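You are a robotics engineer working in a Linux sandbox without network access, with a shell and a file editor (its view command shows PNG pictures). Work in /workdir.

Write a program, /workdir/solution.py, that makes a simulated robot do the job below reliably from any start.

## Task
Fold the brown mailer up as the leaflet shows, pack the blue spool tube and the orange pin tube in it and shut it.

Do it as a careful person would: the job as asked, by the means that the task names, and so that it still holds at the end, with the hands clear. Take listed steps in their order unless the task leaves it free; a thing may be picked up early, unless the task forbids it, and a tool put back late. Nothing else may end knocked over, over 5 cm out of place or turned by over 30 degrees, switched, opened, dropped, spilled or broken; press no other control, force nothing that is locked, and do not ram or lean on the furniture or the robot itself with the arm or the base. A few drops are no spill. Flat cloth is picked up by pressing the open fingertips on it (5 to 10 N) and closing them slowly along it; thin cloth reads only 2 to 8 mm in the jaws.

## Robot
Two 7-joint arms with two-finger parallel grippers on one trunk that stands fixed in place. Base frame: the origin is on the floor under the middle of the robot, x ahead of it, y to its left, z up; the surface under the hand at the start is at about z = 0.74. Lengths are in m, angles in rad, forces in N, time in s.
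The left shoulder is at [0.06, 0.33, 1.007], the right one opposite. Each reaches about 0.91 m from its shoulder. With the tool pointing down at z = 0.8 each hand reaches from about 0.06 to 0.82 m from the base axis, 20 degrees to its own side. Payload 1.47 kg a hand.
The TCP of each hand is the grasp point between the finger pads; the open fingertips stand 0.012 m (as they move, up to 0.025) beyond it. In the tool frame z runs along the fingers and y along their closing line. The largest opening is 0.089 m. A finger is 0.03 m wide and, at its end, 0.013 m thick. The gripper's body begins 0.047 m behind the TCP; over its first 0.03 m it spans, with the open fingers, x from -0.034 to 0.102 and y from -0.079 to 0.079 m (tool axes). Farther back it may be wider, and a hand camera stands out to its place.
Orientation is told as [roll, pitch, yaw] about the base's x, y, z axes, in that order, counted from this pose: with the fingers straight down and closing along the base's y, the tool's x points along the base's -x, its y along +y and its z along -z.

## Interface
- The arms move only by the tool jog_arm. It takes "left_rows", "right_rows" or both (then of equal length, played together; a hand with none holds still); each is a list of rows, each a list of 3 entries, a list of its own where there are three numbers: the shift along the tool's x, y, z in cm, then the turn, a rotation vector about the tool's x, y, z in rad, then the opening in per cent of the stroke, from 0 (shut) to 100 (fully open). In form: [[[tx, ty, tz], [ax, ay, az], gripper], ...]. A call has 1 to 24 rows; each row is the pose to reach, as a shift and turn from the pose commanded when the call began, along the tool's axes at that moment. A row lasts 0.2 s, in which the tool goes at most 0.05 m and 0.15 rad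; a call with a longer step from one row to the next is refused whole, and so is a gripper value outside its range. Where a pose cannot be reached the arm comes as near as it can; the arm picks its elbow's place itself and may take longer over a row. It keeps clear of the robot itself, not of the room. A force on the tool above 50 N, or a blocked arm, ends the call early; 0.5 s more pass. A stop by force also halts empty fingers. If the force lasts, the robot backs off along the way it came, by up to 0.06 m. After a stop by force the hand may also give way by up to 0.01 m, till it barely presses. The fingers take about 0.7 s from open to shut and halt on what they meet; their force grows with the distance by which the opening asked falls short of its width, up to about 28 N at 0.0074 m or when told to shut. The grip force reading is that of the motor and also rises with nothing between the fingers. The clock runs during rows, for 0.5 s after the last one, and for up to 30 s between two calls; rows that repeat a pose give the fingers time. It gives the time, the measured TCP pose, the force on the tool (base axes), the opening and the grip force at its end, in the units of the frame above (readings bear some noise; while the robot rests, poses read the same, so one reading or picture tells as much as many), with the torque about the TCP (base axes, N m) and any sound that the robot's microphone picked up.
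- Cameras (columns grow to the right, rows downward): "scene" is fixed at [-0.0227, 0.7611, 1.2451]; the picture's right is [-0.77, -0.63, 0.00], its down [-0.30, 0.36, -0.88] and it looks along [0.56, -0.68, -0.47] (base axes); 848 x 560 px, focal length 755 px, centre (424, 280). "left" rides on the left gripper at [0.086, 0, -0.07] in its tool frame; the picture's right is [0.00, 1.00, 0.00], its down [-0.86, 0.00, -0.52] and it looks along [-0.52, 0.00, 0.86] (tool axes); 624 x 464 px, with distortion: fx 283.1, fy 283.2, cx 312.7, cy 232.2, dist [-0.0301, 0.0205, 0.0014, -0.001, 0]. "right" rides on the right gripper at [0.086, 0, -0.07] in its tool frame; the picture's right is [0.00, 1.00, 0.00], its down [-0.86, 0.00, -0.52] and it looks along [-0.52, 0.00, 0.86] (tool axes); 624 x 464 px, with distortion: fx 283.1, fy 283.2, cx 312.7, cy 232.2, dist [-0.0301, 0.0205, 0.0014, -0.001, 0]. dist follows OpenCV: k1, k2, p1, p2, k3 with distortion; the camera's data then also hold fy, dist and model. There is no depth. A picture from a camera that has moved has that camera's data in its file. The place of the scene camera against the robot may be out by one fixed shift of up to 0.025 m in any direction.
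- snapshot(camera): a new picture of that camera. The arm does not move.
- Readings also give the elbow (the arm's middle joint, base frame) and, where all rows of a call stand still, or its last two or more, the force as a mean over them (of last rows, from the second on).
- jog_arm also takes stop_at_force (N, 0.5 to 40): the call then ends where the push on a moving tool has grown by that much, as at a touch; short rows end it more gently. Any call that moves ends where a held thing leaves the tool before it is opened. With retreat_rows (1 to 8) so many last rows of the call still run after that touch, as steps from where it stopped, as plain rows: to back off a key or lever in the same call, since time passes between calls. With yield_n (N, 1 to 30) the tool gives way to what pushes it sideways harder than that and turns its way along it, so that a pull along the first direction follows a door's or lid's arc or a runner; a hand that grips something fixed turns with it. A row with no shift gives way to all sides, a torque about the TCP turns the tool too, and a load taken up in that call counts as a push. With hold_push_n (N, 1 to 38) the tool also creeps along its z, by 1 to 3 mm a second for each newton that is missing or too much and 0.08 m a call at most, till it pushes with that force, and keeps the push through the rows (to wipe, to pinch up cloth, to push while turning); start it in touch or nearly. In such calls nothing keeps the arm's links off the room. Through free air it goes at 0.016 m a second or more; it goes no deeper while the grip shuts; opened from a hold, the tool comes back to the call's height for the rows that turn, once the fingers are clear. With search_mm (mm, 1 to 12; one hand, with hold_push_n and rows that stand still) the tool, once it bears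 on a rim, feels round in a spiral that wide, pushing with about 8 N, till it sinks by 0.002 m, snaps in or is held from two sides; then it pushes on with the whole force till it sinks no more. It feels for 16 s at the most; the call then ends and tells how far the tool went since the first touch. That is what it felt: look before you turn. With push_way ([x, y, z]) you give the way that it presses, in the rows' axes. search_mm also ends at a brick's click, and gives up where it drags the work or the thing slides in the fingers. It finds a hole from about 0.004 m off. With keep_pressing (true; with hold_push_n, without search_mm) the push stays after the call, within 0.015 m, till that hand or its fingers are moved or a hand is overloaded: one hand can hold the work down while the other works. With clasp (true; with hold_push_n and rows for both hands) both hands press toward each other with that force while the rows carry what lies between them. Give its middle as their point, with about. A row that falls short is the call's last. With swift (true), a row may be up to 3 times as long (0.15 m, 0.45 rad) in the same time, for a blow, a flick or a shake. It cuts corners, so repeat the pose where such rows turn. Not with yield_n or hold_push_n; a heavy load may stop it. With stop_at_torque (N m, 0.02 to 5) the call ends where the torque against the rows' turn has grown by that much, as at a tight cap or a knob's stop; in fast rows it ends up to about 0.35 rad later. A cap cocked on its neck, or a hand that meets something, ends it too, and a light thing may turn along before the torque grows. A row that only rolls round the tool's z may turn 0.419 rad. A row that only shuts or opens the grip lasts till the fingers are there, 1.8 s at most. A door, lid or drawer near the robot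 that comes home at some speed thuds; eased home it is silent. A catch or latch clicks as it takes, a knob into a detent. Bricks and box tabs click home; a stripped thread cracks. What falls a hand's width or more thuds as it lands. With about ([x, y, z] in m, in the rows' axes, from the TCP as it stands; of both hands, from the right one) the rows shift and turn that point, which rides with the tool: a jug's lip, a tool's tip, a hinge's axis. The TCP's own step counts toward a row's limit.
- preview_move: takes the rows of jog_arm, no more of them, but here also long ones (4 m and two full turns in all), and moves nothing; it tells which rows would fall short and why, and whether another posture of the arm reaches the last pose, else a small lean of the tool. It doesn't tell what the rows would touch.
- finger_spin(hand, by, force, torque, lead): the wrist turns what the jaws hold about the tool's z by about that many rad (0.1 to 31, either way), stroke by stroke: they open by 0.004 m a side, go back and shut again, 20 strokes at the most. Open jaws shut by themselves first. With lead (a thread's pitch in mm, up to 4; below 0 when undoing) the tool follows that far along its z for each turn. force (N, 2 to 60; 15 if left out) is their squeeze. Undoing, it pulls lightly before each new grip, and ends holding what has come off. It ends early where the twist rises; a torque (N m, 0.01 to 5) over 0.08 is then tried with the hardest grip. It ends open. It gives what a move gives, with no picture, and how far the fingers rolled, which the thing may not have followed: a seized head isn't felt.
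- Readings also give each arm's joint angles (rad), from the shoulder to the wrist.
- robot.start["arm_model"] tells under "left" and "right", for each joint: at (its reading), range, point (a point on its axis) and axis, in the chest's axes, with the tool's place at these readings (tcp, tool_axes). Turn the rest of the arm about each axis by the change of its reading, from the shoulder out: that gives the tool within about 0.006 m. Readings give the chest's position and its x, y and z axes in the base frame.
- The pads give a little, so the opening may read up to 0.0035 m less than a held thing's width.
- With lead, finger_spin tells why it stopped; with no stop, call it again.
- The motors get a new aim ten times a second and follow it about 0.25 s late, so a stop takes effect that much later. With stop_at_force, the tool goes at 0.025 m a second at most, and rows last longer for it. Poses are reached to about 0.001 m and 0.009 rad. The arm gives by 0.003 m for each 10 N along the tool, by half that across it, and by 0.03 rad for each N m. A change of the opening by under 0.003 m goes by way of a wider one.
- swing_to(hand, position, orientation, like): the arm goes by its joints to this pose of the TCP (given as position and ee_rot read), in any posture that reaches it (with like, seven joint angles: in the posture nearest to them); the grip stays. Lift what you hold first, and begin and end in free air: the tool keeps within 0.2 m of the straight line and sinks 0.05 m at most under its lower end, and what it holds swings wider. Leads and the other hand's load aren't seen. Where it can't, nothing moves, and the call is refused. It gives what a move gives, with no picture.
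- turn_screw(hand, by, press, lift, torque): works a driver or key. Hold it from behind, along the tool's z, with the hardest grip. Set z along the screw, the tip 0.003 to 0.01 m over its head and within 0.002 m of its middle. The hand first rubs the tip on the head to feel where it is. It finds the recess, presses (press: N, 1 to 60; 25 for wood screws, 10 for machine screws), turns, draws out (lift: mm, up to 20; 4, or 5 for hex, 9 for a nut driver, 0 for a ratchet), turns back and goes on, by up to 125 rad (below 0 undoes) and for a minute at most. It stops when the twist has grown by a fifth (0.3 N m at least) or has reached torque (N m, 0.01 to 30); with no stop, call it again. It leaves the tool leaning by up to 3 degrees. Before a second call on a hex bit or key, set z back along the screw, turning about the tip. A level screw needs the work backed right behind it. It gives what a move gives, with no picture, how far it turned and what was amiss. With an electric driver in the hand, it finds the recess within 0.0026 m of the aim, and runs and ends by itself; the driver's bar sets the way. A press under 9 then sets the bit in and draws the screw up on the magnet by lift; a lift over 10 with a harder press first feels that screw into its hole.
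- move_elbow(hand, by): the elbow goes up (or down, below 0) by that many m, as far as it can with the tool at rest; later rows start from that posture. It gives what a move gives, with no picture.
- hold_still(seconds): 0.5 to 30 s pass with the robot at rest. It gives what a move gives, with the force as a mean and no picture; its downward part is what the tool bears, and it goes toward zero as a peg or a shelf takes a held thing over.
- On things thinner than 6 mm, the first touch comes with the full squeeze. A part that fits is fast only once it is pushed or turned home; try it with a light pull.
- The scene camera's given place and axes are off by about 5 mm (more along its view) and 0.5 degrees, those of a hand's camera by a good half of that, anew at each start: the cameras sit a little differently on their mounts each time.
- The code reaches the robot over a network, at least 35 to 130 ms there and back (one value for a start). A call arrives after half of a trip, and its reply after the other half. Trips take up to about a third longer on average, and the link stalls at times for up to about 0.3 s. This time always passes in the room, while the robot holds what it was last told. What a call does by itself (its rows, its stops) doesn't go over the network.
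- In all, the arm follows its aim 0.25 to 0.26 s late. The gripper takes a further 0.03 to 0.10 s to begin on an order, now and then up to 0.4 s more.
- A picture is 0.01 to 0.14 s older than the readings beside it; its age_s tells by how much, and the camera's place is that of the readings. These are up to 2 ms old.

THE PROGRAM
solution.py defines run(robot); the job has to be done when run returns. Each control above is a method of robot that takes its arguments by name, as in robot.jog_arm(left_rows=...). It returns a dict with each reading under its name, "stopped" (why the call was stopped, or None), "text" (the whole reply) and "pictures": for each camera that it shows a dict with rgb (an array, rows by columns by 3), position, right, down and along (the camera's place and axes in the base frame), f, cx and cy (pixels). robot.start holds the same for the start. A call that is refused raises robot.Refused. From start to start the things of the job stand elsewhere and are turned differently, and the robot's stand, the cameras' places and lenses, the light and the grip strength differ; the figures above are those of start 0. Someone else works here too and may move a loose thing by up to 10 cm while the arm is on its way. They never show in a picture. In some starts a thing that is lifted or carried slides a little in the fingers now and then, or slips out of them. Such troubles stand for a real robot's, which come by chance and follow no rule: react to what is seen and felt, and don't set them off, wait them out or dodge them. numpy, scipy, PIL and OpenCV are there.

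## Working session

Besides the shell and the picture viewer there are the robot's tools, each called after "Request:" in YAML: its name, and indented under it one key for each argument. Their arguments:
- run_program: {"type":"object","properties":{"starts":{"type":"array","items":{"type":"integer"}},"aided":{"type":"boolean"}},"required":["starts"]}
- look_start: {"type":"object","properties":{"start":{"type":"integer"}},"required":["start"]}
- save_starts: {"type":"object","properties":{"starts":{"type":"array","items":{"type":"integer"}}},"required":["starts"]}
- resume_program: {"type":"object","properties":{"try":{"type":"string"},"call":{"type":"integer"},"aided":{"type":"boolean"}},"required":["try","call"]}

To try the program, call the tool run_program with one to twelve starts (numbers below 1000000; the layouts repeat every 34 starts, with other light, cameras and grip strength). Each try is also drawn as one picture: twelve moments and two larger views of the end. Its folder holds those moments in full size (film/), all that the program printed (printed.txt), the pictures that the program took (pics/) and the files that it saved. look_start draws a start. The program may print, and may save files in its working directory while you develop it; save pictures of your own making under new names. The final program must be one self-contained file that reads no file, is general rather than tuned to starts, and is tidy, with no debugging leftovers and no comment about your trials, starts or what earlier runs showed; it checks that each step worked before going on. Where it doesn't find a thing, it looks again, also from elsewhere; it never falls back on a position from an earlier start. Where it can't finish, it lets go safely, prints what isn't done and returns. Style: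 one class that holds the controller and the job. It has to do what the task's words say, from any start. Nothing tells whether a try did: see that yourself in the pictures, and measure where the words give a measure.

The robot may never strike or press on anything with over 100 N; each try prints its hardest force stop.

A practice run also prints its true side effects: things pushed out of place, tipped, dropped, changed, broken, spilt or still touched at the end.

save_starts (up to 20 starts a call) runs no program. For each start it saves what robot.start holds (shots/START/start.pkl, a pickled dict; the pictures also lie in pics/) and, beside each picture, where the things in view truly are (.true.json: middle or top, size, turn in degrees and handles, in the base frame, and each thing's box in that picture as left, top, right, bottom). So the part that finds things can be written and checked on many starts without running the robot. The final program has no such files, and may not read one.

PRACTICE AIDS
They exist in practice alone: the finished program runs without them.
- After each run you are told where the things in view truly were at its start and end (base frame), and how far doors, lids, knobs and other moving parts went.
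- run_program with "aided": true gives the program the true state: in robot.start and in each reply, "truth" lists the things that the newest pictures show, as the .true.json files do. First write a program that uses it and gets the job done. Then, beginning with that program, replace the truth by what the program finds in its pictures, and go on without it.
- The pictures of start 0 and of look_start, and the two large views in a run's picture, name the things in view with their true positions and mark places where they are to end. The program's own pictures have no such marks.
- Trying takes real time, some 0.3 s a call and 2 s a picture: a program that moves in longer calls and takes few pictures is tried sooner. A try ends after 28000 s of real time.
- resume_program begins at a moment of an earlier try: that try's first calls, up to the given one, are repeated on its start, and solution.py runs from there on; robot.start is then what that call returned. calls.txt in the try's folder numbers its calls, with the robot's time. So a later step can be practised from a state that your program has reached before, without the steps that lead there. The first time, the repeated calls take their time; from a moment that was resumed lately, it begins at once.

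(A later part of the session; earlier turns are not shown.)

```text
truly, at the end (base frame, m): brown mailer middle [0.49, 0.021, 0.741], turned -89.0 degrees; brown mailer right wall top middle [0.491, -0.064, 0.8], turned to 90.7 degrees (shut 90.0, open 0.0); brown mailer left wall top middle [0.49, 0.106, 0.8], turned to 92.2 degrees (shut 90.0, open 0.0); brown mailer right lid wing middle [0.492, -0.054, 0.777], turned to 93.4 degrees (shut 90.0, open 0.0); brown mailer right outer wall middle [0.491, -0.067, 0.771], turned to 89.5 degrees (shut 90.0, open 0.0); brown mailer left outer wall middle [0.49, 0.11, 0.771], turned to 89.5 degrees (shut 90.0, open 0.0); brown mailer right inner wall middle [0.491, -0.06, 0.772], turned to 88.6 degrees (shut 90.0, open 0.0); brown mailer left inner wall middle [0.49, 0.103, 0.771], turned to 87.1 degrees (shut 90.0, open 0.0); brown mailer lid middle [0.491, 0.021, 0.798], turned to 91.4 degrees (shut 90.0, open 0.0); brown mailer back wall middle [0.541, 0.022, 0.771], turned to 91.3 degrees (shut 90.0, open 0.0); brown mailer front wall middle [0.438, 0.021, 0.771], turned to 88.8 degrees (shut 90.0, open 0.0)
truly, parts that move: brown mailer left front ear turns from 90 (shut) to 0 (open) degrees: -0 at the start, -4.3 to 160.6 on the way, 89.4 at the end; brown mailer front wall turns from 90 (shut) to 0 (open) degrees: 0 at the start, -0.2 to 136.9 on the way, 88.8 at the end; brown mailer left outer wall turns from 90 (shut) to 0 (open) degrees: -0 at the start, -0.1 to 90.4 on the way, 89.5 at the end; brown mailer left lid wing turns from 90 (shut) to 0 (open) degrees: 0 at the start, 0 to 157.6 on the way, 91.8 at the end; brown mailer right front ear turns from 90 (shut) to 0 (open) degrees: -0 at the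 start, -4.3 to 161.1 on the way, 89.5 at the end; brown mailer left wall top turns from 90 (shut) to 0 (open) degrees: -0 at the start, -0 to 98.7 on the way, 92.2 at the end; brown mailer left inner wall turns from 90 (shut) to 0 (open) degrees: -0 at the start, -0 to 109.5 on the way, 87.1 at the end; brown mailer left back ear turns from 90 (shut) to 0 (open) degrees: 0 at the start, -33.1 to 150.4 on the way, 89.5 at the end
The mailer is folded, packed and shut.

start 57: the program ran to its end; ended at 858 s after 470 calls; force stops 0; side effects: none; picture: runs/051_start57/film.png
truly, at the start (base frame, m): brown mailer middle [0.577, 0.02, 0.741], turned -33.0 degrees; blue spool tube middle [0.769, 0.309, 0.753], turned -18.0 degrees; brown mailer inside top [0.579, 0.023, 0.743], turned -33.0 degrees; orange pin tube middle [0.539, -0.253, 0.753], turned 92.0 degrees; brown mailer right front ear middle [0.623, -0.105, 0.741], turned to -0.0 degrees (shut 90.0, open 0.0); brown mailer front wall middle [0.532, -0.047, 0.741], turned to 0.0 degrees (shut 90.0, open 0.0); brown mailer right outer wall middle [0.675, -0.044, 0.741], turned to -0.0 degrees (shut 90.0, open 0.0); brown mailer right wall top middle [0.703, -0.062, 0.741], turned to -0.0 degrees (shut 90.0, open 0.0); brown mailer right inner wall middle [0.73, -0.08, 0.741], turned to -0.0 degrees (shut 90.0, open 0.0); brown mailer left front ear middle [0.443, 0.012, 0.741], turned to -0.0 degrees (shut 90.0, open 0.0); brown mailer right back ear middle [0.71, 0.028, 0.741], turned to 0.0 degrees (shut 90.0, open 0.0); brown mailer left outer wall middle [0.478, 0.085, 0.741], turned to -0.0 degrees (shut 90.0, open 0.0); brown mailer back wall middle [0.621, 0.088, 0.741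], turned to -0.0 degrees (shut 90.0, open 0.0); brown mailer left wall top middle [0.45, 0.103, 0.741], turned to -0.0 degrees (shut 90.0, open 0.0); brown mailer left back ear middle [0.53, 0.145, 0.741], turned to 0.0 degrees (shut 90.0, open 0.0); brown mailer left inner wall middle [0.423, 0.12, 0.741], turned to -0.0 degrees (shut 90.0, open 0.0)
truly, at the end (base frame, m): brown mailer middle [0.551, 0.023, 0.741], turned -90.0 degrees; brown mailer right wall top middle [0.552, -0.062, 0.8], turned to 92.6 degrees (shut 90.0, open 0.0); brown mailer left wall top middle [0.551, 0.108, 0.8], turned to 92.7 degrees (shut 90.0, open 0.0); brown mailer right lid wing middle [0.553, -0.053, 0.777], turned to 91.1 degrees (shut 90.0, open 0.0); brown mailer right outer wall middle [0.552, -0.065, 0.771], turned to 89.5 degrees (shut 90.0, open 0.0); brown mailer left outer wall middle [0.55, 0.112, 0.771], turned to 89.5 degrees (shut 90.0, open 0.0); brown mailer right inner wall middle [0.552, -0.058, 0.771], turned to 86.7 degrees (shut 90.0, open 0.0); brown mailer left inner wall middle [0.551, 0.105, 0.771], turned to 86.6 degrees (shut 90.0, open 0.0); brown mailer lid middle [0.551, 0.023, 0.798], turned to 91.4 degrees (shut 90.0, open 0.0); brown mailer back wall middle [0.602, 0.024, 0.771], turned to 91.3 degrees (shut 90.0, open 0.0); brown mailer front wall middle [0.499, 0.023, 0.771], turned to 89.0 degrees (shut 90.0, open 0.0)
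truly, parts that move: brown mailer right front ear turns from 90 (shut) to 0 (open) degrees: -0 at the start, -3.8 to 157.6 on the way, 89.5 at the end; brown mailer front wall turns from 90 (shut) to 0 (open) degrees: 0 at the start, 0 to 136.5 on the way, 89 at the end; brown mailer right outer wall turns from 90 (shut) to 0 (open) degrees: -0 at the start, -0.1 to 90.4 on the way, 89.5 at the end; brown mailer right wall top turns from 90 (shut) to 0 (open) degrees: -0 at the start, -0.4 to 99 on the way, 92.6 at the end; brown mailer right inner wall turns from 90 (shut) to 0 (open) degrees: -0 at the start, -0 to 108.8 on the way, 86.7 at the end; brown mailer left front ear turns from 90 (shut) to 0 (open) degrees: -0 at the start, -3.8 to 160.6 on the way, 89.4 at the end; brown mailer right back ear turns from 90 (shut) to 0 (open) degrees: 0 at the start, -33.5 to 160 on the way, 89.5 at the end; brown mailer left outer wall turns from 90 (shut) to 0 (open) degrees: -0 at the start, -0.1 to 90.4 on the way, 89.5 at the end
The mailer is folded, packed and shut.

start 35: the program ran to its end; ended at 816 s after 460 calls; force stops 0; side effects: none; picture: runs/051_start35/film.png
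truly, at the start (base frame, m): brown mailer middle [0.478, 0.058, 0.741], turned -120.0 degrees; blue spool tube middle [0.525, 0.263, 0.753], turned -127.0 degrees; brown mailer inside top [0.482, 0.056, 0.743], turned -120.0 degrees; orange pin tube middle [0.496, -0.29, 0.753], turned -79.0 degrees; brown mailer left front ear middle [0.464, 0.191, 0.741], turned to -0.0 degrees (shut 90.0, open 0.0); brown mailer left wall top middle [0.554, 0.188, 0.741], turned to -0.0 degrees (shut 90.0, open 0.0); brown mailer left outer wall middle [0.538, 0.16, 0.741], turned to -0.0 degrees (shut 90.0, open 0.0); brown mailer left inner wall middle [0.57, 0.216, 0.741], turned to -0.0 degrees (shut 90.0, open 0.0); brown mailer front wall middle [0.409, 0.099, 0.741], turned to 0.0 degrees (shut 90.0, open 0.0); brown mailer left back ear middle [0.601, 0.111, 0.741], turned to 0.0 degrees (shut 90.0, open 0.0); brown mailer back wall middle [0.548, 0.017, 0.741], turned to -0.0 degrees (shut 90.0, open 0.0); brown mailer left lid wing middle [0.667, 0.062, 0.741], turned to 0.0 degrees (shut 90.0, open 0.0); brown mailer right inner wall middle [0.386, -0.1, 0.741], turned to -0.0 degrees (shut 90.0, open 0.0); brown mailer right wall top middle [0.402, -0.072, 0.741], turned to -0.0 degrees (shut 90.0, open 0.0); brown mailer right front ear middle [0.355, 0.005, 0.741], turned to -0.0 degrees (shut 90.0, open 0.0); brown mailer right outer wall middle [0.419, -0.044, 0.741], turned to -0.0 degrees (shut 90.0, open 0.0)
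truly, at the end (base frame, m): brown mailer middle [0.49, 0.02, 0.741], turned -89.0 degrees; brown mailer right wall top middle [0.491, -0.065, 0.8], turned to 92.7 degrees (shut 90.0, open 0.0); brown mailer left wall top middle [0.489, 0.105, 0.8], turned to 92.8 degrees (shut 90.0, open 0.0); brown mailer right lid wing middle [0.492, -0.056, 0.777], turned to 90.9 degrees (shut 90.0, open 0.0); brown mailer right outer wall middle [0.491, -0.068, 0.771], turned to 89.5 degrees (shut 90.0, open 0.0); brown mailer left outer wall middle [0.489, 0.109, 0.771], turned to 89.5 degrees (shut 90.0, open 0.0); brown mailer right inner wall middle [0.491, -0.061, 0.771], turned to 86.6 degrees (shut 90.0, open 0.0); brown mailer left inner wall middle [0.489, 0.102, 0.771], turned to 86.5 degrees (shut 90.0, open 0.0); brown mailer lid middle [0.491, 0.02, 0.798], turned to 91.4 degrees (shut 90.0, open 0.0); brown mailer back wall middle [0.541, 0.021, 0.771], turned to 91.3 degrees (shut 90.0, open 0.0); brown mailer front wall middle [0.438, 0.02, 0.771], turned to 89.1 degrees (shut 90.0, open 0.0)
truly, parts that move: brown mailer left front ear turns from 90 (shut) to 0 (open) degrees: -0 at the start, -4.1 to 155.6 on the way, 89.4 at the end; brown mailer left wall top turns from 90 (shut) to 0 (open) degrees: -0 at the start, -0.2 to 98.2 on the way, 92.8 at the end; brown mailer left outer wall turns from 90 (shut) to 0 (open) degrees: -0 at the start, -0 to 90.4 on the way, 89.5 at the end; brown mailer left inner wall turns from 90 (shut) to 0 (open) degrees: -0 at the start, -0 to 109 on the way, 86.5 at the end; brown mailer front wall turns from 90 (shut) to 0 (open) degrees: 0 at the start, 0 to 136.7 on the way, 89.1 at the end; brown mailer left back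 ear turns from 90 (shut) to 0 (open) degrees: 0 at the start, -34.6 to 154.2 on the way, 89.5 at the end; brown mailer back wall turns from 90 (shut) to 0 (open) degrees: -0 at the start, -0 to 150 on the way, 91.3 at the end; brown mailer left lid wing turns from 90 (shut) to 0 (open) degrees: 0 at the start, 0 to 154.4 on the way, 89.6 at the end
The mailer is folded, packed and shut.

start 41: the program ran to its end; ended at 1189 s after 666 calls; force stops 0; side effects: none; picture: runs/051_start41/film.png
truly, at the start (base frame, m): brown mailer middle [0.572, -0.056, 0.741], turned -115.0 degrees; blue spool tube middle [0.535, 0.307, 0.753], turned 25.0 degrees; brown mailer inside top [0.576, -0.058, 0.743], turned -115.0 degrees; orange pin tube middle [0.474, -0.337, 0.753], turned 138.0 degrees; brown mailer left front ear middle [0.545, 0.074, 0.741], turned to -0.0 degrees (shut 90.0, open 0.0); brown mailer front wall middle [0.499, -0.023, 0.741], turned to 0.0 degrees (shut 90.0, open 0.0); brown mailer left outer wall middle [0.621, 0.051, 0.741], turned to -0.0 degrees (shut 90.0, open 0.0); brown mailer left wall top middle [0.635, 0.081, 0.741], turned to -0.0 degrees (shut 90.0, open 0.0); brown mailer left inner wall middle [0.649, 0.11, 0.741], turned to -0.0 degrees (shut 90.0, open 0.0); brown mailer right front ear middle [0.455, -0.121, 0.741], turned to -0.0 degrees (shut 90.0, open 0.0); brown mailer right inner wall middle [0.495, -0.222, 0.741], turned to -0.0 degrees (shut 90.0, open 0.0); brown mailer right wall top middle [0.509, -0.193, 0.741], turned to -0.0 degrees (shut 90.0, open 0.0); brown mailer right outer wall middle [0.523, -0.164, 0.741], turned to -0.0 degrees (shut 90.0, open 0.0); brown mailer right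 back ear middle [0.599, -0.187, 0.741], turned to 0.0 degrees (shut 90.0, open 0.0); brown mailer left back ear middle [0.689, 0.008, 0.741], turned to 0.0 degrees (shut 90.0, open 0.0); brown mailer back wall middle [0.646, -0.09, 0.741], turned to -0.0 degrees (shut 90.0, open 0.0)
truly, at the end (base frame, m): brown mailer middle [0.448, 0.029, 0.741], turned -61.0 degrees; orange pin tube middle [0.477, -0.028, 0.756], turned 26.0 degrees; brown mailer left wall top middle [0.408, 0.104, 0.8], turned to 92.0 degrees (shut 90.0, open 0.0); brown mailer right wall top middle [0.489, -0.045, 0.8], turned to 92.4 degrees (shut 90.0, open 0.0); brown mailer right lid wing middle [0.481, -0.039, 0.801], turned to 92.8 degrees (shut 90.0, open 0.0); brown mailer left lid wing middle [0.408, 0.094, 0.801], turned to 92.5 degrees (shut 90.0, open 0.0); brown mailer lid middle [0.452, 0.032, 0.82], turned to 65.0 degrees (shut 90.0, open 0.0); brown mailer left outer wall middle [0.406, 0.107, 0.771], turned to 89.5 degrees (shut 90.0, open 0.0); brown mailer right outer wall middle [0.491, -0.048, 0.771], turned to 89.5 degrees (shut 90.0, open 0.0); brown mailer right front ear middle [0.461, -0.061, 0.772], turned to 89.4 degrees (shut 90.0, open 0.0); brown mailer right inner wall middle [0.487, -0.042, 0.771], turned to 86.9 degrees (shut 90.0, open 0.0); brown mailer tuck flap middle [0.407, 0.007, 0.815], turned to 100.3 degrees (shut 90.0, open 0.0); brown mailer left front ear middle [0.38, 0.089, 0.772], turned to 89.4 degrees (shut 90.0, open 0.0); brown mailer back wall middle [0.493, 0.054, 0.771], turned to 91.3 degrees (shut 90.0, open 0.0); brown mailer front wall middle [0.401, 0.004, 0.77], turned to 84.4 degrees (shut 90.0, open 0.0)
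truly, parts that move: brown mailer left front ear turns from 90 (shut) to 0 (open) degrees: -0 at the start, -6.4 to 158.6 on the way, 89.4 at the end; brown mailer front wall turns from 90 (shut) to 0 (open) degrees: 0 at the start, 0 to 137.9 on the way, 84.4 at the end; brown mailer left outer wall turns from 90 (shut) to 0 (open) degrees: -0 at the start, -0 to 90.4 on the way, 89.5 at the end; brown mailer left wall top turns from 90 (shut) to 0 (open) degrees: -0 at the start, -0 to 99.1 on the way, 92 at the end; brown mailer left inner wall turns from 90 (shut) to 0 (open) degrees: -0 at the start, -0 to 109.7 on the way, 87.3 at the end; brown mailer right front ear turns from 90 (shut) to 0 (open) degrees: -0 at the start, -6.4 to 158.1 on the way, 89.4 at the end; brown mailer right inner wall turns from 90 (shut) to 0 (open) degrees: -0 at the start, -0 to 109.7 on the way, 86.9 at the end; brown mailer right wall top turns from 90 (shut) to 0 (open) degrees: -0 at the start, -0.3 to 98.9 on the way, 92.4 at the end
PACK FAILED the orange pin tube does not lie in the box
Stopped: the lid does not stay shut. Not done: shut the lid.
```

```bash
cd /workdir; for s in 28 30 31 32 41; do echo "=== $s"; sed -f f.sed runs/051_start$s/log.txt | awk '/pack|INJECT/{f=1} f' | cut -c1-190 | head -70; done
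```

```text
=== 28
== 5 pack the blue spool tube t=524 real=870
> pack r 524
  tube blue 529 l (-221 676 90 0 0) err(-1.2 -2.7 -0.5 -0.0 0.0) 
  tube blue 531 l (-221 677 90 0 0) err(-1.1 -2.1 -0.3 -0.0 0.0) 
  track 538 (-22.6 491.1 0.1) err(-1.6 0.1 0.1) sh0.98 lo=85? lt=95 rt=91/94
  INJECT blue x=-56
  SETBACK injected
  track 552 (-25.1 492.2 0.1) err(-1.1 0.2 0.1) sh0.97 lt=96 li=91/85 rt=91/94
  tube blue 556 lrsl (-25 490 3 0 0) err(16.2 -0.3 1.8 -3.0 0.0) 
  tube blue 556 lrsl (-32 490 2 -25 -40) err(9.4 -0.3 0.9 -27.6 -40.4) 
> pack l 556
  track 584 (-25.2 492.2 0.1) err(-1.2 0.2 0.1) sh0.98 lt=96 rt=91/94
  tube blue 587 lrsl (-24 490 182 0 0) err(16.6 -0.2 1.0 -3.0 0.0) 
  tube blue 587 lrsl (-29 490 181 -14 40) err(12.2 -0.3 -0.2 -16.7 39.5) 
> pack l 587
  track 615 (-25.0 492.1 0.0) err(-1.0 0.1 0.0) sh0.98 lt=97/94 rt=91/94
  tube blue 619 lrsl (-22 490 2 0 0) err(19.4 -0.1 0.8 -3.0 0.0) 
  tube blue 619 lrsl (-26 490 0 -4 -39) err(14.7 -0.4 -0.8 -6.7 -38.8) 
> pack l 619
  track 650 (-25.2 490.2 1.0) err(-1.2 0.2 -0.0) sh0.98 lt=98/94 li=88/85
  tube blue 653 lrsl (-34 488 182 0 0) err(7.2 -0.2 0.2 -3.0 0.0) 
  tube blue 653 lrsl (-31 486 183 11 28) err(10.0 -1.6 0.5 7.8 27.8) 
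> pack l 653
  track 683 (-25.2 490.2 1.1) err(-1.2 0.2 0.1) sh0.98 lt=99/94
  tube blue 686 lrsl (-28 488 1 0 0) err(12.9 0.2 -0.9 -3.0 0.0) 
  tube blue 686 lrsl (-31 488 2 -2 -33) err(10.3 -0.3 0.4 -5.5 -33.2) 
> pack l 686
  track 716 (-25.2 488.6 1.9) err(-1.2 -0.4 -0.1) sh0.98 lt=100/94 li=87
  tube blue 719 lrsl (-30 486 3 0 0) err(9.8 -0.1 0.5 -3.0 0.0) 
  tube blue 719 lrsl (-32 485 4 -3 -32) err(7.7 -0.6 1.1 -6.1 -31.7) 
> pack l 719
  track 747 (-25.0 488.4 2.1) err(-1.0 0.4 0.1) sh0.98 lt=101/94 li=85 rt=93
  tube blue 751 lrsl (-21 487 4 0 0) err(19.0 0.5 1.1 -3.0 0.0) 
  tube blue 751 lrsl (-26 486 3 -9 -40) err(13.7 0.2 -0.4 -11.5 -40.4) 
> pack l 751
  track 779 (-25.0 487.8 2.5) err(-1.0 -0.2 0.5) sh0.98 lt=102/94 li=84 rt=93
  tube blue 783 lrsl (-26 486 2 0 0) err(13.8 0.7 -1.7 -3.0 0.0) 
  tube blue 783 lrsl (-26 484 3 6 -35) err(13.9 -0.6 -0.9 2.6 -35.2) 
> pack l 783
  track 814 (-25.1 487.4 2.7) err(-1.1 0.4 -0.3) sh0.98 lt=103/94 li=84 rt=94
  tube blue 817 lrsl (-25 485 4 0 0) err(15.4 1.3 0.1 -3.0 0.0) 
  tube blue 817 lrsl (-29 485 4 -6 -37) err(11.2 0.6 0.0 -9.4 -36.8) 
  PACK FAILED the blue spool tube does not lie in the box
== 6 pack the orange pin tube t=817 real=1246
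> pack l 817
  tube oran 822 r (343 479 90 0 0) err(-0.6 0.3 -0.2 -0.0 0.0) 
  tube oran 823 r (343 480 90 0 0) err(-0.5 0.7 -0.2 -0.0 0.0) 
  track 830 (-25.0 487.3 2.7) err(-1.0 0.3 -0.3) sh0.97 lt=103/94 li=83/86 rt=94
  INJECT oran x=-35
   836 lay_in:1136 lF(-0 0 0) g0.1 rF(-0 0 0) g88.9  heard: thud
  SETBACK injected
  track 844 (-24.8 487.5 2.7) err(-0.8 0.5 -0.3) sh0.98 lt=104/94 li=83/86 rt=94
  tube blue 848 lrsr (-47 484 5 0 0) err(-7.1 -0.3 0.8 -3.0 0.0) 
  tube blue 848 lrsr (-44 485 3 -5 -16) err(-4.0 0.5 -0.5 -7.9 -15.8) 
  tube oran 848 lrsr (12 461 4 0 0) err(-0.7 0.8 0.7 -3.0 0.0) 
  tube oran 848 lrsr (12 462 4 -1 -13) err(-0.8 1.8 1.3 -4.1 -13.3) 
> pack r 848
   868 touch:669 lF(-1 -0 3) g0.1 rF(1 -0 0) g0.0 row 2 (right hand): the force on the tool changed by as much as was asked; the commanded pose now lies on the row's line, as far along as th
  track 891 (-24.8 487.8 2.6) err(-1.8 -0.2 0.6) sh0.98 lbe=92/89 lt=104/93 li=83/86 rt=94
  tube blue 895 lrsr (-51 485 5 0 0) err(-2.6 0.3 0.5 -3.0 0.0) 
  tube blue 895 lrsr (-42 486 5 1 49) err(6.3 0.5 1.3 -1.7 48.6) 
  tube oran 895 lrsr (-24 459 4 0 0) err(1.0 1.1 -0.2 -3.0 0.0) 
> pack r 895
  track 924 (-24.7 487.7 2.6) err(-1.7 -0.3 0.6) sh0.98 lbe=92/89 lt=104/93 li=83/86 rt=94
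  tube blue 927 lrsl (-16 487 4 0 0) err(31.6 2.4 -0.4 -3.0 0.0) 
  tube oran 927 lrsl (-27 455 11 0 0) err(-2.0 -4.0 7.1 -3.0 0.0) 
  tube oran 927 lrsl (-24 460 5 -0 -22) err(1.1 1.0 0.9 -3.2 -22.4) 
== 7 fold the right wing t=927 real=1392
> hold_front r 927
  track 944 (-23.6 488.5 2.4) err(-0.6 -0.5 -0.6) sh0.97 lbe=92/89 lt=103/93 li=82/86 rt=95 ri=91/86
=== 30
== 5 pack the blue spool tube t=506 real=853
> pack r 506
  tube blue 511 l (-424 530 90 0 0) err(0.8 -2.6 0.3 -0.0 0.0) 
  tube blue 513 l (-424 529 -90 0 0) err(0.8 -4.1 0.4 -0.0 0.0) 
  track 519 (-20.4 496.5 0.2) err(-0.4 -0.5 0.2) sh0.98 bw=87 lid=3 lt=94 rt=91/94
  INJECT blue x=-72
  SETBACK injected
  track 533 (-14.2 497.3 0.6) err(-0.2 -0.7 0.6) sh0.98 bw=87? lid=3 lt=94 li=93/86
  tube blue 536 lrsl (-24 489 -3 0 0) err(3.2 -0.6 -0.2 -3.0 0.0) 
  tube blue 536 lrsl (-23 489 -3 1 -23) err(3.8 -0.7 -0.1 -2.3 -22.5) 
> pack l 536
  track 566 (-14.4 495.2 1.7) err(-0.4 -0.8 -0.3) sh0.98 bw=87? lid=3 lt=94 li=93/86
  tube blue 569 lrsl (-25 487 -2 0 0) err(2.0 -1.2 0.1 -3.0 0.0) 
  tube blue 569 lrsl (-23 487 -2 3 -21) err(3.6 -1.1 0.4 0.4 -20.5) 
> pack l 569
  track 597 (-14.4 495.0 1.9) err(-0.4 -0.0 -0.1) sh0.98 bw=87? lid=3 lt=94 li=93/86 rt=93
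  tube blue 601 lrsl (-22 486 -2 0 0) err(4.6 -2.0 0.0 -3.0 0.0) 
  tube blue 601 lrsl (-22 486 -1 -0 -23) err(4.6 -1.6 0.6 -3.5 -23.4) 
> pack l 601
  track 630 (-14.1 493.5 2.7) err(-0.1 -0.5 -0.3) sh0.96 bw=86? lid=4 lt=94 li=93/86 rt=94
  tube blue 633 lrsl (-23 485 -1 0 0) err(3.6 -0.9 0.2 -3.0 0.0) 
  tube blue 633 lrsl (-23 485 -1 -0 -23) err(4.2 -1.0 -0.1 -3.0 -22.6) 
> pack l 633
  track 661 (-14.1 491.9 3.6) err(-0.1 -0.1 -0.4) sh0.97 bw=86? lid=4 lt=94 li=93/86 rt=94
  tube blue 664 lrsl (-24 483 0 0 0) err(2.3 -0.9 0.2 -3.0 0.0) 
  tube blue 664 lrsl (-23 483 0 2 -22) err(3.5 -1.0 0.2 -0.7 -21.6) 
> pack l 664
  track 694 (-14.1 491.8 3.7) err(-0.1 -0.2 -0.3) sh0.97 bw=87? lid=3 lt=94 li=92/86 rt=95
  tube blue 697 lrsl (-23 483 180 0 0) err(2.5 -0.7 -0.1 -3.0 0.0) 
  tube blue 697 lrsl (-23 483 180 1 22) err(3.4 -0.8 -0.1 -1.7 21.6) 
> pack l 697
  track 727 (-13.9 491.6 3.9) err(0.1 -0.4 -0.1) sh0.98 bw=87? lid=3 lt=94 li=92/86 rt=96 ri=91/86
  tube blue 730 lrsl (-22 482 0 0 0) err(3.6 -1.5 0.1 -3.0 0.0) 
  tube blue 730 lrsl (-23 483 0 -1 -22) err(3.5 -1.1 0.5 -3.5 -22.3) 
> pack l 730
  track 762 (-13.8 490.2 4.7) err(0.2 0.2 -0.3) sh0.97 bw=87? lid=3 lbe=92/89 lt=94 li=93/86 rt=97/94
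  tube blue 765 lrsl (-24 481 181 0 0) err(1.8 -0.7 0.1 -3.0 0.0) 
  tube blue 765 lrsl (-22 481 181 4 20) err(3.5 -0.8 0.4 0.7 20.0) 
> pack l 765
  track 795 (-14.0 490.0 4.8) err(-0.0 -0.0 -0.2) sh0.98 bw=87? lid=3 lbe=92/89 lt=94 li=93/86 rt=97/94
  tube blue 798 lrsl (-21 481 1 0 0) err(4.7 -1.4 0.3 -3.0 0.0) 
  tube blue 798 lrsl (-22 481 2 -2 -24) err(4.1 -1.0 0.7 -5.3 -24.0) 
  PACK FAILED the blue spool tube does not lie in the box
== 6 pack the orange pin tube t=798 real=1205
> pack l 798
  tube oran 803 r (295 689 91 0 0) err(0.8 -1.6 -0.5 -0.0 0.0) 
  tube oran 805 r (295 690 90 0 0) err(1.0 -1.4 -0.6 -0.0 0.0) 
  track 811 (-13.8 490.1 4.8) err(0.2 0.1 -0.2) sh0.96 bw=86 lid=4 lbe=92/89 lt=94 li=93/86 rt=97/94
  INJECT oran x=-100
  SETBACK injected
  track 825 (-13.8 490.1 4.8) err(0.2 0.1 -0.2) sh0.96 bw=87? lid=3 lbe=93/89 lt=94 li=93/86 rt=97/94
  tube blue 828 lrsr (-27 481 1 0 0) err(-1.0 -1.4 0.0 -3.0 0.0) 
  tube blue 828 lrsr (-27 480 2 0 26) err(-0.8 -1.7 0.6 -2.9 26.2) 
  tube oran 828 lrsr (149 426 132 0 0) err(1.7 -0.4 2.0 -0.0 0.0) tilt180
  tube oran 828 lrsr (150 425 132 -4 -4) err(2.9 -0.7 1.8 -4.1 -3.5) tilt180
> pack r 828
  tube oran 836 r (148 425 130 0 0) err(0.7 -1.1 -0.4 -0.0 0.0) tilt180
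  tube oran 838 r (148 425 129 0 0) err(1.2 -0.9 -0.7 -0.0 0.0) tilt180
  track 844 (-14.0 490.0 4.7) err(0.0 0.0 -0.3) sh0.96 bw=86? lid=4? lbe=93/89 lt=94 li=93/86 rt=97/94
   855 touch:669 lF(-0 -0 -0) g0.0 rF(0 -0 -2) g82.0 row 1 (right hand): the force on the tool changed by as much as was asked; the commanded pose now lies on the row's line, as far along as
  SETBACK something is under the tube
  track 864 (-13.4 486.7 4.7) err(-0.4 -0.3 -0.3) sh0.97 bw=86? lbe=93/89 lt=93 li=93/86 rbe=87 rt=97/93
  tube blue 868 lrsr (-29 481 3 0 0) err(-2.7 -2.0 0.6 -3.0 0.0) 
  tube blue 868 lrsr (-27 481 2 -0 25) err(-1.3 -1.8 0.5 -3.2 25.1) 
  tube oran 868 lrsr (-7 448 5 0 0) err(4.1 -2.4 -0.0 -3.0 0.0) tilt90
  tube oran 868 lrsr (-9 451 5 10 8) err(1.7 1.0 -0.4 6.7 7.5) tilt90
> pack r 868
   890 touch:669 lF(0 -1 1) g0.0 rF(2 -1 2) g0.0 row 2 (left hand): the force on the tool changed by as much as was asked; the commanded pose now lies on the row's line, as far along as the 
  track 909 (-13.4 486.8 4.7) err(-0.4 -0.2 -0.3) sh0.96 bw=86? lid=3 lbe=93/89 lt=93 li=93/86 rbe=87 rt=97/93 ri=89/86
  tube blue 913 lrsr (-28 486 179 0 0) err(-2.2 -1.3 -0.4 -3.0 0.0) 
=== 31
== 5 pack the blue spool tube t=464 real=767
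> pack r 464
  tube blue 470 l (-320 697 68 0 0) err(-1.1 -0.1 0.3 -0.0 0.0) 
  tube blue 471 l (-320 698 68 0 0) err(-0.7 0.5 0.3 -0.0 0.0) 
  track 478 (-21.3 545.7 -0.1) err(-1.3 0.7 -0.1) sh0.95 lt=96/92
  INJECT blue x=-45
  SETBACK injected
  track 494 (-10.9 549.6 2.0) err(-0.9 0.6 -0.0) sh0.97 lt=97/92 li=89/87
  tube blue 497 lrsl (-24 543 24 0 0) err(0.4 1.3 0.5 -3.0 0.0) 
  tube blue 497 lrsl (-24 544 24 2 1) err(-0.2 1.7 0.8 -1.1 1.0) 
> pack l 497
   516 touch:669 lF(0 0 1) g0.2 rF(1 -1 3) g0.1 row 2 (left hand): the force on the tool changed by as much as was asked; the commanded pose now lies on the row's line, as far along as the t
  track 536 (-11.3 548.1 1.1) err(-0.3 1.1 0.1) sh0.98 lt=98/92
  tube blue 540 lrsl (-9 571 200 0 0) err(0.6 2.2 2.7 -3.0 0.0) 
== 6 pack the orange pin tube t=540 real=873
> pack l 540
  tube oran 544 r (431 635 29 0 0) err(-1.0 0.2 0.4 -0.0 0.0) 
  tube oran 546 r (431 636 209 0 0) err(-0.8 0.6 0.3 -0.0 0.0) 
  track 552 (-11.5 548.1 1.1) err(-0.5 1.1 0.1) sh0.98 lt=98/92
  INJECT oran x=-69
  SETBACK injected
  track 567 (-11.4 548.1 1.0) err(-0.4 1.1 0.0) sh0.96 lt=99/92 li=87
  tube blue 570 lrsr (-9 572 21 0 0) err(1.3 3.0 4.1 -3.0 0.0) 
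  tube oran 570 lrsr (36 532 55 31 0) NONE tilt90
  tube oran 570 lrsr (35 532 -36 2 91) err(-0.8 0.4 88.7 -29.1 90.7) tilt90
> pack r 570
  track 614 (-52.0 533.0 -8.6) err(-1.0 1.0 0.4) sh0.87 fw=104/90 lt=101/92 li=86 rt=93
  tube blue 618 lrsr (-48 557 8 0 0) err(-0.5 2.5 2.3 -3.0 0.0) 
  tube oran 618 lrsr (-6 513 47 31 0) NONE tilt90
  tube oran 618 lrsr (-7 514 51 3 89) err(-0.8 0.5 4.2 -27.8 89.1) tilt90
> pack r 618
  track 648 (-51.4 533.1 -8.6) err(-0.4 1.1 0.4) sh0.86 fw=104/90 lt=101/92 li=85 rt=94
  tube blue 652 lrsr (-45 557 10 0 0) err(2.1 3.1 4.0 -3.0 0.0) 
  tube oran 652 lrsr (-6 513 47 31 0) NONE tilt90
  tube oran 652 lrsr (-8 515 141 2 86) err(-2.2 1.6 -85.7 -29.3 86.0) tilt90
> pack r 652
  SETBACK the hand does not bear on the card
  track 688 (-51.6 533.1 -8.6) err(-0.6 1.1 0.4) sh0.85 fw=104/90 lt=101/92 li=84/87 rt=94
  tube blue 692 lrsr (-47 556 190 0 0) err(0.4 2.5 3.8 -3.0 0.0) 
  tube oran 692 lrsr (-6 513 47 31 0) NONE tilt90
  tube oran 692 lrsr (-9 514 -38 1 -86) err(-3.3 1.5 -84.5 -30.1 -85.7) tilt90
> pack r 692
  SETBACK the hand does not bear on the card
  track 729 (-51.8 533.2 -8.5) err(-0.8 0.2 0.5) sh0.85 fw=104/90 lt=102/92 li=83/87 rt=95/92
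  tube blue 733 lrsr (-45 558 190 0 0) err(2.3 3.5 3.7 -3.0 0.0) 
  tube oran 733 lrsr (-7 513 47 31 0) NONE tilt90
  tube oran 733 lrsr (-9 514 -37 2 -86) err(-1.9 1.4 -84.4 -29.5 -86.1) tilt90
> pack r 733
  SETBACK the hand does not bear on the card
  track 773 (-51.6 533.2 -8.5) err(-0.6 0.2 0.5) sh0.86 fw=104/90 lt=103/92 li=83/87 rt=96/92 ri=91/88
  tube blue 778 lrsr (-46 557 10 0 0) err(0.8 2.7 3.9 -3.0 0.0) 
  tube oran 778 lrsr (-6 513 47 31 0) NONE tilt90
  tube oran 778 lrsr (-9 515 -37 2 -86) err(-2.5 1.7 -84.5 -29.5 -86.4) tilt90
> pack r 778
  track 824 (-88.2 530.0 -18.3) err(-1.2 1.0 -0.3) sh0.96 lt=104/92 li=82/87 rt=97/92
  tube blue 828 lrsr (-79 556 -4 0 0) err(0.8 2.5 2.4 -3.0 0.0) 
  tube oran 828 lrsr (-74 518 119 0 0) err(-1.7 4.6 -0.0 -18.0 0.0) tilt103
  tube oran 828 lrsr (-73 515 122 -4 -32) err(-1.4 2.0 3.1 -21.7 -31.7) tilt103
> pack r 828
   848 touch:669 lF(-0 -1 0) g0.2 rF(1 0 2) g0.0 row 2 (left hand): the force on the tool changed by as much as was asked; the commanded pose now lies on the row's line, as far along as the 
  track 869 (-88.2 530.3 -18.4) err(-1.2 0.3 -0.4) sh0.95 lt=105/92 li=81/87 rt=97/92
  tube blue 872 lrsr (-78 560 172 0 0) err(1.2 2.2 2.3 -3.0 0.0) 
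  tube oran 872 lrsr (-91 503 -26 0 0) err(-0.7 2.0 3.1 -3.0 0.0) tilt180
  tube oran 872 lrsr (-91 505 -25 5 -13) err(-1.3 3.8 3.8 2.2 -13.2) tilt180
== 7 fold the right wing t=872 real=1308
> hold_front r 872
  track 887 (-87.4 531.5 -18.4) err(-1.4 0.5 0.6) sh0.97 lt=105/92 li=81/87 rt=99/92
  track 895 (-19.6 549.3 0.0) err(-1.6 1.3 0.0) sh0.94 lt=103/92 li=81/87 rt=99/92
> fold_wing r 895
  track 915 (-19.4 549.2 -0.1) err(-1.4 1.2 -0.1) sh0.95 lt=102/92 li=82/87 rt=99/91
=== 32
== 5 pack the blue spool tube t=562 real=904
> pack r 562
  tube blue 567 l (-424 483 90 0 0) err(1.4 -2.4 -0.3 -0.0 0.0) 
  tube blue 568 l (-424 482 90 0 0) err(1.5 -2.5 -0.5 -0.0 0.0) 
  track 574 (-21.8 489.5 0.0) err(0.2 -0.5 0.0) sh0.91 lid=3 lt=95
  INJECT blue x=-64
  SETBACK injected
  track 588 (-20.1 495.7 -2.6) err(-0.1 -0.3 0.4) sh0.97 lt=96 li=91/85 rt=91/94
  tube blue 591 lrsl (-41 496 -20 0 0) err(-1.1 -1.3 0.4 -3.0 0.0) 
  tube blue 591 lrsl (-41 495 -18 1 -12) err(-0.8 -1.8 1.8 -1.9 -12.5) 
> pack l 591
   609 touch:669 lF(-1 -0 2) g0.2 rF(-0 -1 0) g0.0 row 2 (right hand): the force on the tool changed by as much as was asked; the commanded pose now lies on the row's line, as far along as t
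  track 632 (-20.3 494.2 -1.7) err(-0.3 0.2 0.3) sh0.96 lt=96 li=91/86 rt=91/94
  tube blue 635 lrsl (-20 518 160 0 0) err(-2.8 2.3 -4.1 -3.0 0.0) 
== 6 pack the orange pin tube t=635 real=1000
> pack l 635
  tube oran 639 r (207 662 90 0 0) err(0.6 -0.8 0.4 -0.0 0.0) 
  tube oran 641 r (207 663 90 0 0) err(0.6 -0.4 0.2 -0.0 0.0) 
  track 647 (-20.2 494.3 -1.8) err(-0.2 0.3 0.2) sh0.97 lid=3 lt=97/94 rt=91/94
   648 lay_in:1135 lF(-1 -0 -0) g0.2 rF(1 0 0) g73.5 stopped (right hand): LEFT
  SETBACK stopped (right hand): LEFT
  track 656 (-20.3 494.2 -1.8) err(-0.3 0.2 0.2) sh0.98 lt=97/94 rt=91/94
  tube blue 660 lrsr (-18 517 161 0 0) err(-1.5 1.2 -3.3 -3.0 0.0) 
  tube oran 660 lrsr (201 660 85 0 0) err(-1.4 -2.6 -3.4 -0.0 0.0) 
> pack r 660
  tube oran 664 r (203 662 -93 0 0) err(1.1 -0.6 -1.4 -0.0 0.0) 
  tube oran 665 r (203 662 87 0 0) err(1.1 -0.5 -1.2 -0.0 0.0) 
  track 671 (-20.3 494.2 -1.8) err(-0.3 0.2 0.2) sh0.97 lt=97/94 rt=91/94
  INJECT oran x=-85
  SETBACK injected
  track 685 (-20.2 494.2 -1.7) err(-0.2 0.2 0.3) sh0.98 lt=97/94 li=89/86 rt=91/94
  tube blue 688 lrsr (-18 516 163 0 0) err(-1.3 0.1 -0.6 -3.0 0.0) 
  tube oran 688 lrsr (116 381 92 0 0) err(0.2 -0.5 -0.0 -0.0 0.0) tilt90
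  tube oran 688 lrsr (117 379 93 -6 -4) err(1.3 -2.2 0.5 -5.8 -3.6) tilt90
> pack r 688
  tube oran 693 r (116 380 92 0 0) err(-0.1 -1.1 0.2 -0.0 0.0) tilt90
  tube oran 694 r (116 380 92 0 0) err(0.1 -1.2 -0.3 -0.0 0.0) tilt90
  track 700 (-20.2 494.2 -1.8) err(-0.2 0.2 0.2) sh0.97 lid=3 lt=97/94 li=89/86 rt=91/94
   706 carry:1094 lF(-0 -1 0) g0.2 rF(0 0 -0) g74.1 row 8 (right hand): LEFT
  SETBACK the tube slipped out
  track 714 (-20.2 494.3 -1.7) err(-0.2 0.3 0.3) sh0.98 lt=97/94 li=89/86 rt=91/94
  tube blue 717 lrsr (-18 517 161 0 0) err(-1.5 1.3 -3.4 -3.0 0.0) 
  tube oran 717 lrsr (134 515 -22 0 0) err(0.8 -1.8 0.5 -0.0 0.0) tilt90
  tube oran 717 lrsr (134 516 -23 -4 0) err(1.5 -1.1 0.0 -3.6 0.0) tilt90
> pack r 717
> hold_front r 717
  track 729 (-19.6 494.6 -1.7) err(0.4 0.6 0.3) sh0.96 lt=97/94 li=88/86 rt=91/94
  track 736 (-114.4 490.4 -0.3) err(-0.4 0.4 -0.3) sh0.96 lt=97/94 li=88/86 rt=91/94
  track 745 (-114.5 490.6 -0.2) err(0.5 0.6 -0.2) sh0.97 lt=99/94 li=88/86 rt=91/94
  tube oran 748 lrsr (133 517 -23 0 0) NONE tilt90
  tube oran 748 lrsr (133 517 -23 0 0) NONE tilt90
  tube oran 748 lrsr (133 517 -23 0 0) NONE tilt90
  tube oran 753 lrs (134 517 -24 0 0) err(1.4 -0.2 -0.9 -0.0 0.0) tilt90
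> pack r 753
  tube oran 761 r (134 516 156 0 0) err(1.0 -0.8 -0.8 -0.0 0.0) tilt90
  tube oran 763 r (133 514 -21 0 0) err(0.3 -2.6 2.3 -0.0 0.0) tilt90
  track 769 (-114.7 490.5 -0.2) err(0.3 0.5 -0.2) sh0.97 lid=3 lt=99/94 li=87 rt=91/94
  track 786 (-114.5 490.6 -0.1) err(0.5 0.6 -0.1) sh0.98 lid=3 lt=100/94 li=87
  tube oran 790 lrsr (-114 463 -1 0 0) err(-0.0 -0.5 1.0 -3.0 0.0) tilt90
> pack r 790
> hold_front r 790
  track 800 (-114.7 490.3 -0.2) err(-0.7 0.3 -0.2) sh0.96 lt=99/94 li=86
  track 807 (-268.7 490.2 0.1) err(-0.7 0.2 0.1) sh0.94 lt=99/93 li=86
  track 816 (-268.6 489.8 0.1) err(-0.6 -0.2 0.1) sh0.95 lt=100/93 li=85
  tube blue 819 lrsl (-267 514 161 0 0) err(-1.3 1.7 -3.9 -3.0 0.0) 
== 7 fold the right wing t=819 real=1249
> hold_front r 819
  track 833 (-268.7 490.3 0.2) err(-0.7 0.3 0.2) sh0.96 lid=3 lt=100/93 li=85 rt=93
   838 slide_to:1344 lF(-1 -0 -3) g3.2 rF(0 0 0) g0.0  left hand out of reach, approached as far as the arm can: row 14 (row 14: the arm would meet the other arm; short by 0.004 m and 0.0 ra
PRINT Stopped: out of reach. Not done: fold the right wing, fold the left wing and the flap, shut the lid.
=== 41
== 5 pack the blue spool tube t=500 real=849
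> pack r 500
  tube blue 505 l (-425 534 90 0 0) err(-0.2 -0.5 0.4 -0.0 0.0) 
  tube blue 506 l (-425 535 91 0 0) err(0.1 -0.0 0.5 -0.0 0.0) 
  track 513 (-21.5 496.0 0.1) err(-0.5 1.0 0.1) sh0.98 lid=-3 lt=94
  INJECT blue x=-75
  SETBACK injected
  track 527 (-32.8 493.5 -1.1) err(-0.8 1.5 -0.1) sh0.82 lo=97/90 lt=95 li=92/86 ro=82/90
  tube blue 530 lrsl (-29 486 1 0 0) err(0.6 0.1 0.8 -3.0 0.0) 
  tube blue 530 lrsl (-29 486 1 -1 -19) err(1.0 0.3 0.7 -4.0 -19.4) 
> pack l 530
   549 touch:669 lF(0 -1 3) g0.0 rF(0 -0 1) g0.0 row 2 (right hand): the force on the tool changed by as much as was asked; the commanded pose now lies on the row's line, as far along as the
  track 572 (-32.1 492.3 -0.3) err(-0.1 1.3 -0.3) sh0.98 lt=95 li=91/86 rt=91/93
  tube blue 575 lrsl (-32 504 182 0 0) err(1.2 0.4 0.2 -3.0 0.0) 
== 6 pack the orange pin tube t=575 real=951
> pack l 575
  tube oran 580 r (345 532 90 0 0) err(1.1 0.9 -0.3 -0.0 0.0) 
  tube oran 582 r (346 532 90 0 0) err(1.5 0.6 -0.2 -0.0 0.0) 
  track 588 (-32.4 492.2 -0.2) err(-0.4 1.2 -0.2) sh0.98 lt=95 li=91/86 rt=91/93
  INJECT oran x=-59
  SETBACK injected
  track 603 (-26.3 491.5 0.9) err(-0.3 1.5 -0.1) sh0.97 lt=96/93 li=91/86 rt=91/93
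  tube blue 607 lrsr (-36 510 9 0 0) err(-2.6 1.6 1.2 -3.0 0.0) 
  tube oran 607 lrsr (23 488 69 0 0) err(-1.5 3.5 4.1 -21.0 0.0) tilt30
  tube oran 607 lrsr (26 488 65 8 -20) err(1.7 2.9 -0.1 -13.4 -20.1) tilt30
> pack r 607
   625 touch:669 lF(-0 -1 2) g0.0 rF(-1 -0 0) g0.0 row 2 (right hand): the force on the tool changed by as much as was asked; the commanded pose now lies on the row's line, as far along as t
  track 648 (-26.2 490.1 1.8) err(-0.2 1.1 -0.2) sh0.98 fw=86? lt=97/93
  tube blue 652 lrsr (-35 516 15 0 0) err(1.7 2.8 4.4 -3.0 0.0) 
  tube oran 652 lrsr (27 485 80 0 0) err(-1.5 1.6 1.8 -17.0 0.0) tilt28
  tube oran 652 lrsr (30 485 75 1 -23) err(0.9 2.0 -2.9 -15.8 -23.1) tilt28
> pack r 652
  SETBACK the hand does not bear on the card
  track 689 (-26.0 490.2 1.9) err(-0.0 1.2 -0.1) sh0.98 fw=86? lt=97/93 li=89/87
  tube blue 692 lrsr (-38 515 12 0 0) err(-1.0 2.3 1.5 -3.0 0.0) 
  tube oran 692 lrsr (27 486 80 0 0) err(-1.7 3.2 0.6 -17.0 0.0) tilt31
  tube oran 692 lrsr (30 487 74 0 -19) err(0.8 4.3 -5.4 -16.5 -18.6) tilt31
> pack r 692
  SETBACK the hand does not bear on the card
  track 730 (-26.3 490.1 1.9) err(-0.3 1.1 -0.1) sh0.98 fw=86? lt=97/93
  tube blue 734 lrsr (-38 515 11 0 0) err(-0.7 2.0 0.1 -3.0 0.0) 
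  tube oran 734 lrsr (28 486 81 0 0) err(-2.2 3.1 0.3 -16.0 0.0) tilt34
  tube oran 734 lrsr (30 486 79 7 -13) err(0.0 2.8 -2.0 -8.9 -13.0) tilt34
> pack r 734
  SETBACK the hand does not bear on the card
  track 772 (-26.4 490.2 1.9) err(-0.4 1.2 -0.1) sh0.97 fw=86? lt=98/93
  tube blue 776 lrsr (-39 515 10 0 0) err(-1.1 2.5 -0.5 -3.0 0.0) 
  tube oran 776 lrsr (30 483 83 16 0) NONE tilt39
  tube oran 776 lrsr (29 485 78 1 -22) err(-0.6 2.4 -4.5 -15.1 -22.2) tilt39
> pack r 776
  SETBACK the hand does not bear on the card
  track 814 (-26.5 490.3 1.9) err(-0.5 1.3 -0.1) sh0.98 fw=86? lt=98/92 rt=91/93
  tube blue 818 lrsr (-38 516 10 0 0) err(-0.5 3.1 -1.1 -3.0 0.0) 
  tube oran 818 lrsr (43 492 90 0 0) err(5.2 7.3 -0.5 -3.0 0.0) tilt90
  tube oran 818 lrsr (43 492 89 3 -0) err(5.1 7.1 -0.5 -0.0 -0.0) tilt90
> pack r 818
  SETBACK the hand does not bear on the card
  track 856 (-26.6 490.3 1.9) err(-0.6 1.3 -0.1) sh0.98 fw=86? lt=98/92
  tube blue 859 lrsr (-36 517 195 0 0) err(1.9 2.6 3.9 -3.0 0.0) 
  tube oran 859 lrsr (43 492 89 0 0) err(5.1 6.4 -0.5 -3.0 0.0) tilt90
  tube oran 859 lrsr (43 492 89 3 -0) err(5.0 6.2 -0.6 -0.0 -0.0) tilt90
> pack r 859
  SETBACK the hand does not bear on the card
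  track 898 (-26.6 490.4 1.8) err(-0.6 1.4 -0.2) sh0.98 fw=86? lt=98/92
  tube blue 902 lrsr (-38 516 13 0 0) err(-0.1 1.5 1.5 -3.0 0.0) 
  tube oran 902 lrsr (41 493 84 0 0) err(3.9 7.2 -5.9 -3.0 0.0) tilt90
  tube oran 902 lrsr (41 493 84 3 -0) err(3.8 7.0 -5.9 -0.0 -0.0) tilt90
> pack r 902
  SETBACK the hand does not bear on the card
  track 942 (-26.6 490.4 1.9) err(-0.6 1.4 -0.1) sh0.98 fw=86? lt=99/92
```

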